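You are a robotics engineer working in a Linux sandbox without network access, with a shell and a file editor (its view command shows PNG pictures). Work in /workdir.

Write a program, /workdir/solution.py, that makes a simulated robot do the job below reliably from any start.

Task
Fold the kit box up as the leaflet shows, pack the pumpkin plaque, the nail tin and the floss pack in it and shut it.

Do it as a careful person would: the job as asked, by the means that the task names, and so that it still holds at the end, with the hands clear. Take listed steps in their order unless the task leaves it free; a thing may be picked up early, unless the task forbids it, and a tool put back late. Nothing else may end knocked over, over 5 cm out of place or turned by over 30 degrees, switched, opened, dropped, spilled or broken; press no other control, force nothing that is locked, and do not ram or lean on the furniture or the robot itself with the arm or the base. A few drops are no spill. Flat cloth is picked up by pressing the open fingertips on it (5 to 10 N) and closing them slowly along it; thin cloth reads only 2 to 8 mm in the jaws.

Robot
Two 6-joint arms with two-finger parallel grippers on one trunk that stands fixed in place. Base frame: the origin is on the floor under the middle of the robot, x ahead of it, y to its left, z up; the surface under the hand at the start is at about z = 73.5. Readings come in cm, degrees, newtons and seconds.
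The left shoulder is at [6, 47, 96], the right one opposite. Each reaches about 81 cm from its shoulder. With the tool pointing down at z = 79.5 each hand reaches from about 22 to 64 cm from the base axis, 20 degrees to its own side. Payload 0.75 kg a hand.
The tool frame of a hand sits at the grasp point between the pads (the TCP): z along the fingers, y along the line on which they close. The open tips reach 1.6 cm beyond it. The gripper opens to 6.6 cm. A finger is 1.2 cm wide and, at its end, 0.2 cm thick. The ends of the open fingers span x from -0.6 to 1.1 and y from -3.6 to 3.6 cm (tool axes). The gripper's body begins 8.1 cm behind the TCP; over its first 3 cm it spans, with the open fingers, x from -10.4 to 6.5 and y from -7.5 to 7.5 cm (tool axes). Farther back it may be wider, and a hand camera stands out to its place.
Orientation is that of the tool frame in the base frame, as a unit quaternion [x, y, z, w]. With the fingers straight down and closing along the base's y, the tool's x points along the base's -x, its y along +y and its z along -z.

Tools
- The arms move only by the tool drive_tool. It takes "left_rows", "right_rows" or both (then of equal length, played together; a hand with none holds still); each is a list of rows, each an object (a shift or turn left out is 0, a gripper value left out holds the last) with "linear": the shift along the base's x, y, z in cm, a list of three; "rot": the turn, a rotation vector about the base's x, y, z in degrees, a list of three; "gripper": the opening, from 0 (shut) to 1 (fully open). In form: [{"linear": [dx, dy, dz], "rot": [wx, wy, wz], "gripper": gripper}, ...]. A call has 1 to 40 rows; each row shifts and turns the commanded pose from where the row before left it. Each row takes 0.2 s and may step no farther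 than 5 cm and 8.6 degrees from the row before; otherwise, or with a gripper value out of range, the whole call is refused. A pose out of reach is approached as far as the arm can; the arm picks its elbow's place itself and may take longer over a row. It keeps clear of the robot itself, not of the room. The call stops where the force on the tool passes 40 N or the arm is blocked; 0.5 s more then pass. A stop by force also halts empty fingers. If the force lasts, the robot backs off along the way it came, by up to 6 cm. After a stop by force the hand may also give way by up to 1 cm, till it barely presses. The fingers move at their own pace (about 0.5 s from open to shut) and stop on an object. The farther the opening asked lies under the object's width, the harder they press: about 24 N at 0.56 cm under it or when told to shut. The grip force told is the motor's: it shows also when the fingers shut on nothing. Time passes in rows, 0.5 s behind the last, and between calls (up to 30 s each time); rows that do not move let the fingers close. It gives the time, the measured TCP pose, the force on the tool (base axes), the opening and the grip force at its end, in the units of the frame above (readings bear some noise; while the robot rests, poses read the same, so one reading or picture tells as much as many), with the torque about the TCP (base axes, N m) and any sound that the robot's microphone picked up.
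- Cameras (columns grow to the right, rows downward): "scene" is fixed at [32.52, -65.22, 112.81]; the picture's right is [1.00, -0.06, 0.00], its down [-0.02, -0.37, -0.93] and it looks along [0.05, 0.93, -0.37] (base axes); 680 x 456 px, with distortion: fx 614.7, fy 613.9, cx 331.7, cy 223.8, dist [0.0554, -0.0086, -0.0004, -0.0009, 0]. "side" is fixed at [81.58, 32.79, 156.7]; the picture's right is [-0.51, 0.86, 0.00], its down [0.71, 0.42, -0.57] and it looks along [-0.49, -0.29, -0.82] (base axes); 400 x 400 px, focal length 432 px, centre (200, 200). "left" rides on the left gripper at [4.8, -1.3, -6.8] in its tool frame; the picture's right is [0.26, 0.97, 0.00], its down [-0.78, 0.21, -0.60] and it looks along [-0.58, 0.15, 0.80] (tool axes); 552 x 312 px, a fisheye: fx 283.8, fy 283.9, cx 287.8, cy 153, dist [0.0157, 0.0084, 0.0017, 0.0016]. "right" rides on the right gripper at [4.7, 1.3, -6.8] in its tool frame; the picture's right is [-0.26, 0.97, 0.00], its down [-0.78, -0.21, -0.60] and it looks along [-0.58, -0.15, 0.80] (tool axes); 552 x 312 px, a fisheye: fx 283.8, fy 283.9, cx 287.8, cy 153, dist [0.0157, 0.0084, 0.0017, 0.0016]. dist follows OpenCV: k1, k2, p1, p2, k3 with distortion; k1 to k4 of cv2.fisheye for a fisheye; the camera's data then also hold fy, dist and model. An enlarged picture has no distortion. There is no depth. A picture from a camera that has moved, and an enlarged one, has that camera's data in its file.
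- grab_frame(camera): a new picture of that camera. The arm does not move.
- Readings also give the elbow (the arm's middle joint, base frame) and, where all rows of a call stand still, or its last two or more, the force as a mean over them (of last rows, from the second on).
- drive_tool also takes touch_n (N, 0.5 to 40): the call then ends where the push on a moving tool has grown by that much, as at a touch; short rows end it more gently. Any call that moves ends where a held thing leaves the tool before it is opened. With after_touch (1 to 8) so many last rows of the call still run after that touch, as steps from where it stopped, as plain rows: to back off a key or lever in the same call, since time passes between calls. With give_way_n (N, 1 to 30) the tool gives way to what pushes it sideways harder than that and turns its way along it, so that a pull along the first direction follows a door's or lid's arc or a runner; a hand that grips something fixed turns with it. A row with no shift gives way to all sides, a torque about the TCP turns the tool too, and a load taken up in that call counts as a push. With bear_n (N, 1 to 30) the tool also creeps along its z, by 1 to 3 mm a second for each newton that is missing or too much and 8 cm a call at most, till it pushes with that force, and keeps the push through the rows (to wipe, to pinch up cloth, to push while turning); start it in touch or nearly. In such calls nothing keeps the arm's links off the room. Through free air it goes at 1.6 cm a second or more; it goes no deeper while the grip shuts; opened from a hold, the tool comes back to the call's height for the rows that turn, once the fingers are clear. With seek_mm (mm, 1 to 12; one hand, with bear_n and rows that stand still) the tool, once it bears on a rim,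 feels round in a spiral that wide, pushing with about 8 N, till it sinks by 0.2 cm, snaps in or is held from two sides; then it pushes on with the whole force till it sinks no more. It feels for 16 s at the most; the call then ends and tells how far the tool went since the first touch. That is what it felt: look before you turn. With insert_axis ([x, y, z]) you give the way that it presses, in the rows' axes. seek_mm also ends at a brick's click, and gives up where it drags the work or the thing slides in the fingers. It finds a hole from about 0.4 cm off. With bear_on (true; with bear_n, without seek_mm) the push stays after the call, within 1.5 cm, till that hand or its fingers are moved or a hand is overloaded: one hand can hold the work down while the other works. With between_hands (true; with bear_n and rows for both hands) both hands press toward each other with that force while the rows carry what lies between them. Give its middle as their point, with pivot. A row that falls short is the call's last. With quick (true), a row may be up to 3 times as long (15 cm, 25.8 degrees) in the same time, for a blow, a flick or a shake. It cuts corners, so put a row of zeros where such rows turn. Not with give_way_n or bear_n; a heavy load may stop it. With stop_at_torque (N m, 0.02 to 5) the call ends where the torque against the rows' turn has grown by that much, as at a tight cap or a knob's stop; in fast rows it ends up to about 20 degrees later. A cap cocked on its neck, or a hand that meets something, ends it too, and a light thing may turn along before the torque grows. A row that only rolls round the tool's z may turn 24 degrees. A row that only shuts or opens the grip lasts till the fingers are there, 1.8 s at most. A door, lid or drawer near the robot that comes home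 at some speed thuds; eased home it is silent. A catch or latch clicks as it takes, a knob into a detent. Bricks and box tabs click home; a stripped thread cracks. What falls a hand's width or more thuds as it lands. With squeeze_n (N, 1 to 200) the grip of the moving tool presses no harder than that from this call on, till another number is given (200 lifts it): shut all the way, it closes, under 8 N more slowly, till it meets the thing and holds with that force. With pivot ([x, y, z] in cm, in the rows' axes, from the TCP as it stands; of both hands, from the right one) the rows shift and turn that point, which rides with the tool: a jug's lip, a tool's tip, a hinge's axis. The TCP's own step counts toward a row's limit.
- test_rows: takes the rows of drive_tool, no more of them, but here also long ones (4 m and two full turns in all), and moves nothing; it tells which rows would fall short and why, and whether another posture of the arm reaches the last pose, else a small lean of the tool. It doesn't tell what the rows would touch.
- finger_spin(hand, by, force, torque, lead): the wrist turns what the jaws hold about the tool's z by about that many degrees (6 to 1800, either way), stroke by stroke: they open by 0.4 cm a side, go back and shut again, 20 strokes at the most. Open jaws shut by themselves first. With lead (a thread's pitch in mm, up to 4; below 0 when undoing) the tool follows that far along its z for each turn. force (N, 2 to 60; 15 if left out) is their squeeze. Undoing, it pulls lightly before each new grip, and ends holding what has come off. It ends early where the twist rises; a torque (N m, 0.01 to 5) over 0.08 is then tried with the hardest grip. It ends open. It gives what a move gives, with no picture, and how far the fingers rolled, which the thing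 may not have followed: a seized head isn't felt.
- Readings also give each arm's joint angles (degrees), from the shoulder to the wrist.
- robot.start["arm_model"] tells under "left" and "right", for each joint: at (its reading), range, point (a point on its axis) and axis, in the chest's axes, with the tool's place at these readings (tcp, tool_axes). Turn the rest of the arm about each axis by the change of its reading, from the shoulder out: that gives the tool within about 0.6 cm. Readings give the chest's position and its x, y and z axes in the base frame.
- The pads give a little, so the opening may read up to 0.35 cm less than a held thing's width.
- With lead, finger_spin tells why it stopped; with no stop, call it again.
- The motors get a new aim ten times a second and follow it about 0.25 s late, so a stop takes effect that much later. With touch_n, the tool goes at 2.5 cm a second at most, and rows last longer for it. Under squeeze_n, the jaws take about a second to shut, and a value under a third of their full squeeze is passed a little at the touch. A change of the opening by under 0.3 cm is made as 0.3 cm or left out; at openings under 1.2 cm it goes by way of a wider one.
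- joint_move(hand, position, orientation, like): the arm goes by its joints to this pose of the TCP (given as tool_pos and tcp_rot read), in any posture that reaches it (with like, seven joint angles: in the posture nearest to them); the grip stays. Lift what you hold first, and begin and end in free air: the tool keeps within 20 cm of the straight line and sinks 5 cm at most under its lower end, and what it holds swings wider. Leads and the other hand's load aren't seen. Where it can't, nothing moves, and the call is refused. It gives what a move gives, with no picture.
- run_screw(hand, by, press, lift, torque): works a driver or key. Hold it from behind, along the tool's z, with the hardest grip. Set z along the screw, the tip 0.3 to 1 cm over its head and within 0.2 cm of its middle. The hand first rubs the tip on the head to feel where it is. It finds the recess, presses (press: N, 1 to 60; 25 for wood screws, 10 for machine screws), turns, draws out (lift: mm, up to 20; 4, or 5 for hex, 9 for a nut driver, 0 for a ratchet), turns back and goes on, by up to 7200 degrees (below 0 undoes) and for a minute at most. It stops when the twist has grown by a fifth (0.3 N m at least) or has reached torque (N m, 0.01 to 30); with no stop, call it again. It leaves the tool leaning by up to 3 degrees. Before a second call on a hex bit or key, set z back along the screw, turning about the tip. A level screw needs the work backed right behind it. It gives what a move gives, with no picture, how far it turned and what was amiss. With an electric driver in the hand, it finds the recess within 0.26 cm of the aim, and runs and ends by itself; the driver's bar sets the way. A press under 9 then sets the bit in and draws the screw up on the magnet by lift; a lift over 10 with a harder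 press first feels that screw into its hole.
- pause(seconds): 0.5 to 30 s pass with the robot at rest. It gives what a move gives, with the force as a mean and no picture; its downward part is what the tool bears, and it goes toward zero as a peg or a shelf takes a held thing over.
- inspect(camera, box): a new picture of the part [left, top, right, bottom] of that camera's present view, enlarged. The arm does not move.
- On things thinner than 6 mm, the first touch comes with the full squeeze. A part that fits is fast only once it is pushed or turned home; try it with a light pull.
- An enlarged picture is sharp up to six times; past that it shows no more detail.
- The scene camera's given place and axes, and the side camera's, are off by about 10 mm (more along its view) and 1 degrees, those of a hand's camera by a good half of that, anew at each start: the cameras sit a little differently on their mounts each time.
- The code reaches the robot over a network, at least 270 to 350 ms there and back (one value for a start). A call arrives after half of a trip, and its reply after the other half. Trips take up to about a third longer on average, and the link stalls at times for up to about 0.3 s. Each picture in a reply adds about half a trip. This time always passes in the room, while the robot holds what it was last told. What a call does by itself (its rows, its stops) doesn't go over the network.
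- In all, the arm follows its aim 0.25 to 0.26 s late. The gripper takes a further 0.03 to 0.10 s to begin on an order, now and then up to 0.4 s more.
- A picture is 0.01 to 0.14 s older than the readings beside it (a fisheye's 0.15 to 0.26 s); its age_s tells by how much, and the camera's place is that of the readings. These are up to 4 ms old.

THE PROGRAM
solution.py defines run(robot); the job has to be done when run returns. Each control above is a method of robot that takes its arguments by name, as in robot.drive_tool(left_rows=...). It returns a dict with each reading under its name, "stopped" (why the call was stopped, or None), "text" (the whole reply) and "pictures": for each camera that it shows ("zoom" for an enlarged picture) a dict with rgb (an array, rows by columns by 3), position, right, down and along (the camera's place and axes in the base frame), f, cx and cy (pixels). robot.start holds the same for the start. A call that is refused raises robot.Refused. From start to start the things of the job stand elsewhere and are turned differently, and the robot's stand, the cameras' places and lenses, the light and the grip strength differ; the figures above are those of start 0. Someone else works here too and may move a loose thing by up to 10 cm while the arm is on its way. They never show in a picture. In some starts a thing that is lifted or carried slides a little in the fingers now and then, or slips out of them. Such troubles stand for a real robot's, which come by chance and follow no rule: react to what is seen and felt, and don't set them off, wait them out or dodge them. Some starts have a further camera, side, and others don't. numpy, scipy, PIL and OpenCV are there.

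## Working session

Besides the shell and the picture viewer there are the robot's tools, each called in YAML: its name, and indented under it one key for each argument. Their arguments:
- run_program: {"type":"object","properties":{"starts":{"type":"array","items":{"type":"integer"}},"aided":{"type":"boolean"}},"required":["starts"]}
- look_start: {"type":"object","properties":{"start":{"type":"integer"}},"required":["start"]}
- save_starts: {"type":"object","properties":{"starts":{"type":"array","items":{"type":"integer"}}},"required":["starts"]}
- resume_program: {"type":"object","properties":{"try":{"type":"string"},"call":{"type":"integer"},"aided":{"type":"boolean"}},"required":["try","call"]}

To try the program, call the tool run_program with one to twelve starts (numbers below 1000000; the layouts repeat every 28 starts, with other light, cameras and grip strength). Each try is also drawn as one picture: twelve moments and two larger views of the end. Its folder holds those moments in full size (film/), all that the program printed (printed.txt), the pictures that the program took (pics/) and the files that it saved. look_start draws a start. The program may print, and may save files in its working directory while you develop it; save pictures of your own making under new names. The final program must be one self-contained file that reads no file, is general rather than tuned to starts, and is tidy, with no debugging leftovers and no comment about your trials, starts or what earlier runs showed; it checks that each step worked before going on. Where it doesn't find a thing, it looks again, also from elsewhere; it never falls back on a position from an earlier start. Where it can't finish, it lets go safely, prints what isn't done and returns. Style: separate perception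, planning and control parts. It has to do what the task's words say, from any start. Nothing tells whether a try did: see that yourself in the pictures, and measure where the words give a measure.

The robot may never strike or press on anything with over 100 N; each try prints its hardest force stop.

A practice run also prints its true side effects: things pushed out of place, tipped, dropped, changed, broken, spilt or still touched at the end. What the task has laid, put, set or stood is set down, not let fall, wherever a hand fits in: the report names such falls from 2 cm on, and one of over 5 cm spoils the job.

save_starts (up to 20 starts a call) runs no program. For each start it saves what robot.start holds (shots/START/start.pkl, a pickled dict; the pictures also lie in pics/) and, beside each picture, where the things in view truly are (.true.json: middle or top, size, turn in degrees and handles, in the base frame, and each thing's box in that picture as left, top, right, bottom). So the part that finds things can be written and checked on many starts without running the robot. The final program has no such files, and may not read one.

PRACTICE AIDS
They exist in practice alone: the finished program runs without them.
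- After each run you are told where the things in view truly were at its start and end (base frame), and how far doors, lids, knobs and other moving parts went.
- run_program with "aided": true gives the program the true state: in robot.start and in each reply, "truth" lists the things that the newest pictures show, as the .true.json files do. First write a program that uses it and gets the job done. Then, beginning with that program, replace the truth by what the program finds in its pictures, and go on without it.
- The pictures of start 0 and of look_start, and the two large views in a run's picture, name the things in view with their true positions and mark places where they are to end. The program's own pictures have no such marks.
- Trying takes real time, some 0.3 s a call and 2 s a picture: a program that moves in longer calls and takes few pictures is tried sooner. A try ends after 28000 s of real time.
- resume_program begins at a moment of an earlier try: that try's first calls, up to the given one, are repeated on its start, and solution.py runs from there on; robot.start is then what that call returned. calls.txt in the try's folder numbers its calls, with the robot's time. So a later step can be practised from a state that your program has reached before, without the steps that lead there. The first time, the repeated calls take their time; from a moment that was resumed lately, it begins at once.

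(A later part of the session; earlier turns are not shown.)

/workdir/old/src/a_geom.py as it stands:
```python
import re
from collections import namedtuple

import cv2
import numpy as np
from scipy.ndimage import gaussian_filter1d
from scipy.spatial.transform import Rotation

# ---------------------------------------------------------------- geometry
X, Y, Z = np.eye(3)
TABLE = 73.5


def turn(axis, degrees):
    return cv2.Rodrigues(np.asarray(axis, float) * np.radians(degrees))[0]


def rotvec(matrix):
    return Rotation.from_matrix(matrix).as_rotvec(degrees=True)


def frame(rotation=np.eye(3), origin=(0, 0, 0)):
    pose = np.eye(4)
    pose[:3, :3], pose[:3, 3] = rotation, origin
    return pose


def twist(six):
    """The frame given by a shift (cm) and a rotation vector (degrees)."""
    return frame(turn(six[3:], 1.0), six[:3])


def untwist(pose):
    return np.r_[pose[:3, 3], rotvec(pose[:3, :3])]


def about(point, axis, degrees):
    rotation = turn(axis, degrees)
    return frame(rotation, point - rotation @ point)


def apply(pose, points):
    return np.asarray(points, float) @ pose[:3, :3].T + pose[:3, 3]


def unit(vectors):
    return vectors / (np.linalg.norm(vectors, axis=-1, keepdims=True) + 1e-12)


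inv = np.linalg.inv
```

View /workdir/pics/m.png

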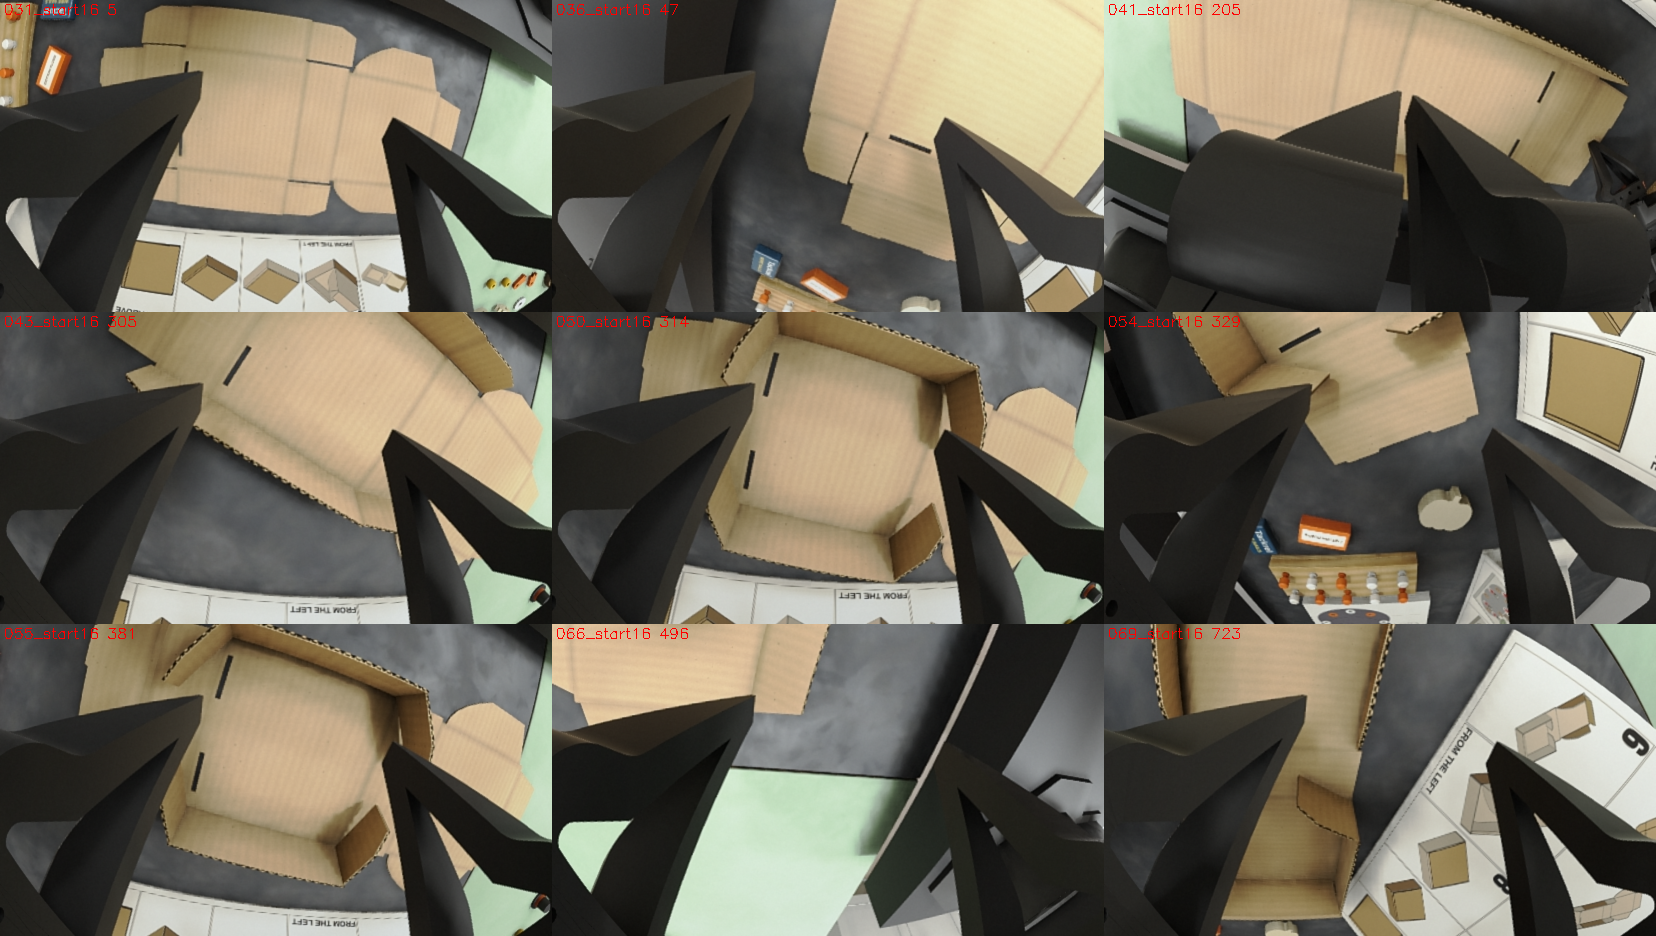

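```bash
cd /workdir; ls; ls src old tools; wc -l src/* old/*.py; cat src/a_geom.py src/b_model.py
```

```text
notes
old
pics
runs
shots
solution.py
src
start0
tools
old:
an1.py
an2.py
dev.py
e0.py
e_old030.py
f1.py
f2.py
f3.py
f4.py
f5.py
f6.py
f7.py
f8.py
f9.py
mk.py
src
use_a.py
use_b.py
use_c.py
use_d.py
use_e.py
use_f.py
x0.py
x1.py
x2.py

src:
a_geom.py
b_model.py
c_view.py
d_fit.py
e_arm.py
g_ctrl.py
h_crease.py
k_job.py

tools:
cam.py
dev.py
e.py
lay.py
lg
lib.py
mk.py
mont.py
off.py
t_old.py
vw.py
    85 src/a_geom.py
   107 src/b_model.py
    95 src/c_view.py
   149 src/d_fit.py
   161 src/e_arm.py
   164 src/g_ctrl.py
    50 src/h_crease.py
    67 src/k_job.py
    17 old/an1.py
    20 old/an2.py
    60 old/dev.py
    49 old/e0.py
    21 old/e_old030.py
    38 old/f1.py
    14 old/f2.py
    26 old/f3.py
    13 old/f4.py
    67 old/f5.py
    20 old/f6.py
    15 old/f7.py
    10 old/f8.py
    19 old/f9.py
     8 old/mk.py
    62 old/use_a.py
    52 old/use_b.py
    23 old/use_c.py
    43 old/use_d.py
   101 old/use_e.py
    30 old/use_f.py
    78 old/x0.py
    87 old/x1.py
    99 old/x2.py
  1850 total
"""Fold the kit box up, pack the pumpkin plaque, the nail tin and the floss pack in it, and shut it.

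Lengths are in cm, angles in degrees, forces in N. The parts, in order: geometry, perception, planning,
control, and the job that ties them together.
"""
import itertools
import re
from collections import namedtuple

import cv2
import numpy as np
from numpy.linalg import inv, norm
from scipy import ndimage
from scipy.spatial.transform import Rotation

# ================================================================ geometry
X, Y, Z = np.eye(3)
TABLE = 73.5


def cos(degrees):
    return np.cos(np.radians(degrees))


def sin(degrees):
    return np.sin(np.radians(degrees))


def heading(y, x):
    return np.degrees(np.arctan2(y, x))


def unit(vectors):
    return vectors / (norm(vectors, axis=-1, keepdims=True) + 1e-12)


def turn(axis, degrees):
    vectors = np.asarray(axis, float) * np.radians(degrees)[..., None]
    return Rotation.from_rotvec(vectors.reshape(-1, 3)).as_matrix().reshape(vectors.shape + (3,))


def rotvec(matrix):
    return Rotation.from_matrix(matrix).as_rotvec(degrees=True)


def frame(rotation=np.eye(3), origin=(0, 0, 0)):
    pose = np.zeros(np.broadcast_shapes(rotation.shape[:-2], np.shape(origin)[:-1]) + (4, 4))
    pose[..., :3, :3], pose[..., :3, 3], pose[..., 3, 3] = rotation, origin, 1
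    return pose


def apply(pose, points):
    return np.einsum('...ij,...j->...i', pose[..., :3, :3], np.asarray(points, float)) + pose[..., :3, 3]


def twist(six):
    """The frame given by a shift and a rotation vector."""
    return frame(turn(six[3:], 1.0), six[:3])


def untwist(pose):
    return np.r_[pose[:3, 3], rotvec(pose[:3, :3])]


def about(point, axis, degrees):
    rotation = turn(axis, degrees)
    return frame(rotation, point - rotation @ point)


def shifted(pose, shift):
    return frame(origin=shift) @ pose


def lying(place, height=TABLE):
    """The level frame at a place (x, y, yaw)."""
    x, y, yaw = np.moveaxis(np.asarray(place, float), -1, 0)
    return frame(turn(Z, yaw), np.stack([x, y, 0 * x + height], -1))


def place_of(pose):
    return np.array([pose[0, 3], pose[1, 3], heading(pose[1, 0], pose[0, 0])])


def grid(*ranges):
    return np.stack(np.meshgrid(*ranges, indexing='ij'), -1).astype(float)


# ---------------------------------------------------------------- the kit box
# Box frame: origin in the middle of the base, at half the card's thickness; y points to the lid.
HALF_CARD = 0.15
BOX_LEVEL = TABLE + HALF_CARD


class Panel:
    """A stiff piece of the blank; hinge, outward direction and outline are given for the flat blank."""

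    def __init__(self, parent, hinge, outward, outline):
        self.parent = parent
        self.hinge, self.outward = np.r_[hinge, 0.0], np.r_[outward, 0.0]
        self.axis = np.cross(self.outward, Z)
        corners = np.array(outline, float)
        self.corners = corners if cv2.contourArea(corners.astype(np.float32), True) > 0 else corners[::-1]
        self.outline = np.c_[self.corners, np.zeros(len(corners))]
        self.depth = np.max((corners - hinge) @ outward)
        self.frame = frame(np.column_stack([-self.outward, np.cross(Z, -self.outward), Z]), self.hinge)

    def holds(self, xy):
        a, b = self.corners, np.roll(self.corners, -1, 0)
        x, y = xy[:, :1], xy[:, 1:2]
        crossing = a[:, 0] + (y - a[:, 1]) * (b[:, 0] - a[:, 0]) / (b[:, 1] - a[:, 1] + 1e-12)
        return (((a[:, 1] > y) != (b[:, 1] > y)) & (x < crossing)).sum(1) % 2 == 1


def mirrored(half):
    return half + [(-x, y) for x, y in half[::-1]]


def make_panels():
    panels = {
        'base': Panel(None, (0, 0), (1, 0), mirrored([(7.65, -7.65), (7.65, 7.65)])),
        'front': Panel('base', (0, -7.65), (0, -1), mirrored([(7.8, -7.65), (7.8, -12.96)])),
        'top': Panel('front', (0, -12.96), (0, -1), mirrored([(7.35, -12.96), (7.33, -13.64)])),
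        'inner': Panel('top', (0, -13.64), (0, -1), mirrored(
            [(7.33, -13.64), (7.08, -18.62), (5.99, -18.62), (5.7, -18.9), (2.7, -18.9), (2.4, -18.62)])),
        'back': Panel('base', (0, 7.65), (0, 1), mirrored([(7.67, 7.65), (7.67, 12.95)])),
        'lid': Panel('back', (0, 12.95), (0, 1), mirrored([(7.28, 12.95), (7.28, 27.2)])),
        'flap': Panel('lid', (0, 27.2), (0, 1), mirrored([(6.72, 27.2), (5.6, 31.62)])),
    }
    panels['inner'].depth = 4.98
    side = [(7.65, -7.35), (12.97, -7.35), (12.97, 7.35), (7.65, 7.35)]
    ear = [(8.0, 7.35), (12.78, 7.35), (12.78, 11.2), (11.8, 13.21), (8.0, 13.21)]
    wing = [(7.28, 13.44), (8.12, 13.62), (8.96, 14.15), (9.93, 15.18), (10.88, 16.62), (11.73, 18.32),
            (11.73, 24.75), (7.28, 26.48)]
    for name, s in (('left', -1), ('right', 1)):
        panels[name + ' side'] = Panel('base', (7.65 * s, 0), (s, 0), np.multiply(side, (s, 1)))
        panels[name + ' wing'] = Panel('lid', (7.14 * s, 21.5), (s, 0), np.multiply(wing, (s, 1)))
        for end, t in (('front', -1), ('back', 1)):
            panels[f'{name} {end} ear'] = Panel(
                name + ' side', (12.8 * s, 7.35 * t), (0, t), np.multiply(ear, (s, t)))
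    return panels


PANELS = make_panels()
HINGES = list(PANELS)[1:]
SIDES, EARS, WINGS = ([name for name in PANELS if name.endswith(kind)] for kind in ('side', 'ear', 'wing'))
SLOTS = [Panel('base', (0, 0), (1, 0), np.multiply([(2.36, -7.23), (6.04, -7.23), (6.04, -6.77), (2.36, -6.77)], (s, 1)))
         for s in (-1, 1)]
FLAT = dict.fromkeys(HINGES, 0.0)


def panel_frames(angles):
    """For each panel, the frame that takes its flat coordinates to the box frame."""
    frames = {'base': np.eye(4)}
    rotations = turn([PANELS[name].axis for name in HINGES], np.array([angles[name] for name in HINGES]))
    for name, rotation in zip(HINGES, rotations):
        panel = PANELS[name]
        frames[name] = frames[panel.parent] @ frame(rotation, panel.hinge - rotation @ panel.hinge)
    return frames


def panel_outlines(angles):
    return [apply(pose, PANELS[name].outline) for name, pose in panel_frames(angles).items()]


def moved_by(*hinges):
    """Numbers of the panels that turn with these hinges."""
    names = list(hinges)
    for name, panel in PANELS.items():
        if panel.parent in names:
            names.append(name)
    return [list(PANELS).index(name) for name in names]


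def make_borders(spacing=0.4):
    """Points along the panels' borders: panel number, flat position, outward normal, and whether it is a cut."""
    parts = []
    for owner, corners in list(enumerate(p.corners for p in PANELS.values())) + [(0, s.corners[::-1]) for s in SLOTS]:
        for a, b in zip(corners, np.roll(corners, -1, 0)):
            count = int(norm(b - a) / spacing)
            xy = a + np.outer((np.arange(count) + 0.5) / max(count, 1), b - a)
            normal = unit(np.array([b[1] - a[1], a[0] - b[0], 0]))
            beyond = xy + 0.12 * normal[:2]
            cut = ~np.any([p.holds(beyond) for p in PANELS.values()], 0) | np.any([s.holds(beyond) for s in SLOTS], 0)
            parts.append((np.full(count, owner), np.c_[xy, np.zeros(count)], np.tile(normal, (count, 1)), cut))
    return [np.concatenate(column) for column in zip(*parts)]


BORDER_OWNER, BORDER_POINT, BORDER_NORMAL, BORDER_CUT = make_borders()


def border_frames(frames):
    return np.array(list(frames.values()))[BORDER_OWNER]
```

```bash
cd /workdir; cat src/c_view.py src/d_fit.py
```

```text
# ================================================================ perception
class View:
    """A picture with its lens model. told is the camera's pose as the robot tells it, camera the best guess of it."""

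    def __init__(self, picture):
        self.rgb = np.asarray(picture['rgb'], np.float32)
        self.told = frame(np.column_stack([picture[k] for k in ('right', 'down', 'along')]), picture['position'])
        self.camera = self.told
        self.focal = np.array([picture['f'], picture.get('fy', picture['f'])])
        self.centre = np.array([picture['cx'], picture['cy']])
        self.terms = np.r_[np.array(picture['dist'], float)[3::-1], 1]
        self.size = np.array(self.rgb.shape[1::-1])
        self.hidden = np.zeros(self.rgb.shape[:2], np.uint8)

    def pixels(self, points):
        """Where the fisheye shows these points (camera coordinates)."""
        x, y, z = np.moveaxis(points, -1, 0)
        r = np.hypot(x, y) + 1e-9
        t = np.minimum(np.arctan2(r, z), 1.5)
        return points[..., :2] * (t * np.polyval(self.terms, t * t) / r)[..., None] * self.focal + self.centre

    def sees(self, pixels, margin=3):
        inside = np.all((pixels >= margin) & (pixels <= self.size - 1 - margin), -1)
        u, v = np.moveaxis(np.clip(pixels, 0, self.size - 1).round().astype(int), -1, 0)
        return inside & (self.hidden[v, u] == 0)

    def sample(self, pixels):
        if pixels.size == 0:
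            return np.zeros(pixels.shape[:-1] + (3,), np.float32)
        return cv2.remap(self.rgb, pixels.astype(np.float32), None, cv2.INTER_LINEAR, borderMode=cv2.BORDER_REPLICATE)

    def hide(self, points, margin):
        """Leave out the part of the picture that this polygon (camera coordinates) covers."""
        polygon = self.pixels(points).round().astype(np.int32)
        cv2.fillPoly(self.hidden, [polygon], 1)
        cv2.polylines(self.hidden, [polygon], True, 1, 2 * margin)

    def hide_hull(self, points, margin):
        self.hide(points[cv2.convexHull(self.pixels(points).astype(np.float32), returnPoints=False)[:, 0]], margin)


class Chart:
    """A square grid on a level plane, round the origin of a frame. A picture shows on it as if all lay flat."""

    def __init__(self, pose, half, cell):
        self.pose, self.half, self.cell = pose, half, cell
        self.ticks = np.arange(-half, half + cell / 2, cell)

    def colours(self, view):
        points = grid(self.ticks, self.ticks, [0])[:, :, 0]
        pixels = view.pixels(apply(inv(view.camera) @ self.pose, points))
        return view.sample(pixels), view.sees(pixels)

    def cells(self, view, points):
        """The grid coordinates at which the view shows these points (in the chart's frame)."""
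        eye = apply(inv(self.pose), view.camera[:3, 3])
        scale = eye[2] / np.maximum(eye[2] - points[..., 2:], 0.1 * eye[2])
        return (eye[:2] + (points[..., :2] - eye[:2]) * scale + self.half) / self.cell

    def shadow(self, view, polygons):
        """The cells in which the view shows these polygons."""
        mask = np.zeros((len(self.ticks),) * 2, np.uint8)
        for polygon in polygons:
            cv2.fillPoly(mask, [(16 * self.cells(view, polygon)[:, ::-1]).round().astype(np.int32)], 1, shift=4)
        return mask.astype(np.float32)


def best_match(views, pose, polygons, votes_for, half, cell, reach, yaws, pull=0.0):
    """The pose near the given one at which the polygons cover most votes in the views; also those votes, in cm^2."""
    wide, narrow = Chart(pose, half + reach, cell), Chart(pose, half, cell)
    votes = [np.float32(seen * votes_for(rgb)) for rgb, seen in map(wide.colours, views)]
    shifts = grid(*[np.arange(-reach, reach + cell / 2, cell)] * 2, [0])[:, :, 0]
    best = (-np.inf, pose)
    for yaw in yaws:
        turned = [polygon @ turn(Z, yaw).T for polygon in polygons]
        score = sum(cv2.matchTemplate(vote, narrow.shadow(view, turned), cv2.TM_CCORR) for view, vote in zip(views, votes))
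        score = score * cell ** 2 - pull * (norm(shifts, axis=-1) + abs(yaw) / 5)
        at = np.unravel_index(score.argmax(), score.shape)
        best = max(best, (score[at], pose @ frame(turn(Z, yaw), shifts[at])), key=lambda match: match[0])
    return best[1], best[0]


def warmth(rgb):
    """About 0 for grey, white and green, 0.1 to 0.25 for the card, more for orange."""
    return (rgb[..., 0] - rgb[..., 2]) / (rgb.sum(-1) + 40)


def is_card(rgb):
    return (warmth(rgb) > 0.06) & (rgb[..., 0] > 1.02 * rgb[..., 1]) & (rgb[..., 0] < 1.7 * rgb[..., 1])


def card_votes(rgb):
    return 2.0 * is_card(rgb) - 1


# ---------------------------------------------------------------- the box in pictures
def first_hits(eye, points, frames):
    """For each panel, where the ray from the eye through each point meets it (1 at the point)."""
    hits = np.full((len(PANELS), len(points)), np.inf)
    for row, (name, panel) in zip(hits, PANELS.items()):
        axes, origin = frames[name][:3, :3], frames[name][:3, 3]
        start, way = (eye - origin) @ axes, (points - eye) @ axes
        t = (np.sign(start[2]) * HALF_CARD - start[2]) / (way[:, 2] + 1e-9)
        xy = start[:2] + t[:, None] * way[:, :2]
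        near = np.flatnonzero((t > 0) & np.all((xy > panel.corners.min(0)) & (xy < panel.corners.max(0)), 1))
        met = near[panel.holds(xy[near])] if len(near) else near
        row[met] = t[met]
    return hits


class Rims:
    """The card's edges that a view should show (of the panels numbered in only), as points in its picture."""

    def __init__(self, view, box, angles, only=range(len(PANELS))):
        self.view, self.frames, self.to_camera = view, panel_frames(angles), inv(view.camera) @ box
        eye = inv(self.to_camera)[:3, 3]
        index = np.flatnonzero(np.isin(BORDER_OWNER, only))
        poses, cut = border_frames(self.frames)[index], BORDER_CUT[index]
        middle, face = apply(poses, BORDER_POINT[index]), poses[:, :3, 2]
        normal = apply(poses, BORDER_NORMAL[index]) - poses[:, :3, 3]
        facing, onto = (np.sum(direction * unit(eye - middle), 1) for direction in (face, normal))
        face = face * np.sign(facing)[:, None]
        points = middle + HALF_CARD * face
        outward = np.where((onto > 0.5)[:, None], -face, normal)
        pixels, along, out = (view.pixels(apply(self.to_camera, points + 0.02 * direction))
                              for direction in (0, np.cross(face, normal), outward))
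        across = unit((along - pixels) @ [[0, 1], [-1, 0]])
        across *= np.sign(np.sum((out - pixels) * across, 1))[:, None]
        grazing = np.abs(facing) < 0.12
        shown = np.flatnonzero(view.sees(pixels) & (~grazing | cut & (onto > 0.5)))
        hits, beside = np.split(first_hits(eye, np.vstack([points[shown], (points + 0.2 * outward)[shown]]), self.frames), 2, 1)
        hits[BORDER_OWNER[index[shown]], np.arange(len(shown))] = np.inf
        backed = beside.min(0, initial=np.inf) < np.inf
        keep = (hits.min(0, initial=np.inf) > 0.99) & (cut[shown] | ~backed)
        shown, backed = shown[keep], backed[keep]
        self.owner, self.points = BORDER_OWNER[index[shown]], points[shown]
        self.pixels, self.across = pixels[shown], across[shown]
        self.either_way = grazing[shown] | backed & (onto[shown] < 0.2)

    def measure(self, reach):
        """How far (pixels) from each point the picture has a fitting edge, and its contrast."""
        blur, steps = max(0.8, reach / 12), np.arange(-reach - 4, reach + 4.1, 0.5)
        pixels = self.pixels[:, None] + self.across[:, None] * steps[:, None]
        rgb = ndimage.gaussian_filter1d(self.view.sample(pixels), 2 * blur, axis=1)
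        slope, inner, outer = -np.gradient(rgb, axis=1)[:, 8:-8] * 5 * blur, rgb[:, 4:-12], rgb[:, 12:-4]
        inward = np.maximum(slope[..., 0], slope[..., 0] - slope[..., 2]) / (inner[..., 0] + 30) * (warmth(inner) > 0.035)
        outward = -slope[..., 0] / (outer[..., 0] + 30) * (warmth(outer) > 0.035) * self.either_way[:, None]
        contrast = np.maximum(inward, outward) * self.view.sees(pixels[:, 8:-8])
        steps, rows = steps[8:-8], np.arange(len(pixels))
        peak = (contrast >= np.roll(contrast, 1, 1)) & (contrast >= np.roll(contrast, -1, 1))
        merit = peak * np.sqrt(np.maximum(contrast, 0)) * (1 - 0.6 * (steps / (reach + 1)) ** 2)
        best = merit[:, 1:-1].argmax(1) + 1
        a, b, c = (contrast[rows, best + i] for i in (-1, 0, 1))
        return steps[best] + 0.5 * np.clip(0.5 * (a - c) / (a - 2 * b + c - 1e-9), -1, 1), b * peak[rows, best]

    def support(self):
        offset, contrast = self.measure(3)
        return np.sum(np.minimum(contrast / 0.15, 1) * np.exp(-(offset / 2.5) ** 2) - 0.35)

    def jacobian(self, hinges):
        """How far each point moves across its edge with the box's twist and with the hinges' angles."""
        local = apply(self.to_camera, self.points)
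        pull = np.stack([np.sum((self.view.pixels(local + 1e-3 * way) - self.pixels) * self.across, 1) * 1e3
                         for way in self.to_camera[:3, :3].T], 1)
        columns = [pull, np.radians(np.cross(self.points, pull))]
        for name in hinges:
            axis, point = self.frames[name][:3, :3] @ PANELS[name].axis, apply(self.frames[name], PANELS[name].hinge)
            columns.append(np.radians(np.cross(self.points - point, pull) @ axis) * np.isin(self.owner, moved_by(name)))
        return np.column_stack(columns)


Fit = namedtuple('Fit', 'box angles covariance share count')


def fit_rims(views, box, angles, box_slack, slack, reach, only=range(len(PANELS))):
    """Move the box and its hinges till the rims lie on the pictures' edges.

    box_slack and slack are the standard deviations of the box's twist and of the hinges that may move.
    """
    prior = 1 / np.r_[box_slack, list(slack.values())] ** 2
    x = np.zeros(len(prior))

    def state():
        return box @ twist(x[:6]), {**angles, **{name: angles[name] + d for name, d in zip(slack, x[6:])}}

    for reach in [r for r in (40, 30, 20, 14, 9, 6, 4, 3, 2.5) if r <= reach]:
        rims = [Rims(view, *state(), only) for view in views]
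        offset, contrast = np.hstack([part.measure(reach) for part in rims])
        jacobian, scale, step = np.vstack([part.jacobian(slack) for part in rims]), max(0.7, reach / 5), 0 * x
        for _ in range(6):
            miss = offset - jacobian @ step
            weight = np.clip(contrast / 0.15, 0, 1) * (contrast > 0.04) / (1 + (miss / scale) ** 2) / (2 * scale) ** 2
            information = jacobian.T @ (jacobian * weight[:, None]) + np.diag(prior)
            step = np.linalg.solve(information, jacobian.T @ (weight * offset) - prior * x)
        x = x + step
    found = (np.abs(miss) < 1.5) & (contrast > 0.04)
    return Fit(*state(), inv(information), found.sum() / max(len(found), 1), int(found.sum()))


class Likeness:
    """How well the views show the box at a pose, for any angles: by the card's area and by its edges."""

    def __init__(self, views, box):
        self.views, self.box, self.chart = views, box, Chart(box, 40, 0.25)
        self.votes = [seen * card_votes(rgb) for rgb, seen in map(self.chart.colours, views)]

    def __call__(self, angles, only=range(len(PANELS))):
        outlines = panel_outlines(angles)
        return sum(np.sum(votes * self.chart.shadow(view, outlines)) * self.chart.cell ** 2
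                   + Rims(view, self.box, angles, only).support() for view, votes in zip(self.views, self.votes))

    def best_angle(self, angles, hinge, low, high):
        """The angle of a hinge that fits best, and by how much it beats the clearly different ones."""
        trials = np.arange(low, high + 0.1, 2.0)
        merits = np.array([self({**angles, hinge: trial}, moved_by(hinge)) for trial in trials])
        best = merits.argmax()
        return trials[best], merits[best] - merits[np.abs(trials - trials[best]) > 11].max(initial=-np.inf)


def locate_box(views, guess, angles, reach, sweep):
    """The box's pose to half a centimetre or so, within reach and sweep of the guess."""
    outlines = panel_outlines(angles)
    if reach > 4:
        guess, _ = best_match(views, guess, outlines, card_votes, 40, 1.0, reach, np.arange(-sweep, sweep + 1, 3), 0.3)
        reach, sweep = 3, 6
    return best_match(views, guess, outlines, card_votes, 40, 0.5, reach, np.arange(-sweep, sweep + 1, 1.5), 0.5)


def track_box(views, guess, angles, ranges, reach=4, sweep=15):
    """Fit the box to the views; the hinges in ranges may stand anywhere in theirs. Gives the fit and its least lead."""
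    box, _ = locate_box(views, guess, angles, reach, sweep)
    known = [n for n in range(len(PANELS)) if n not in moved_by(*ranges)]
    slack = {name: 3 for name in HINGES if angles[name] or angles.get(PANELS[name].parent) and name in EARS}
    box = fit_rims(views, box, angles, [0.7, 0.7, 0.01, 0.01, 0.01, 2], slack, 9, known).box
    angles, leads = dict(angles), {}
    for _ in range(1 + (len(ranges) > 1)):
        likeness = Likeness(views, box)
        for hinge, (low, high) in ranges.items():
            angles[hinge], leads[hinge] = likeness.best_angle(angles, hinge, low, high)
        fit = fit_rims(views, box, angles, [0.4, 0.4, 0.05, 0.1, 0.1, 1.5], {**slack, **dict.fromkeys(ranges, 4)}, 6)
        box, angles = lying(place_of(fit.box), BOX_LEVEL), fit.angles
    return fit._replace(box=box), min(leads.values(), default=np.inf)
```

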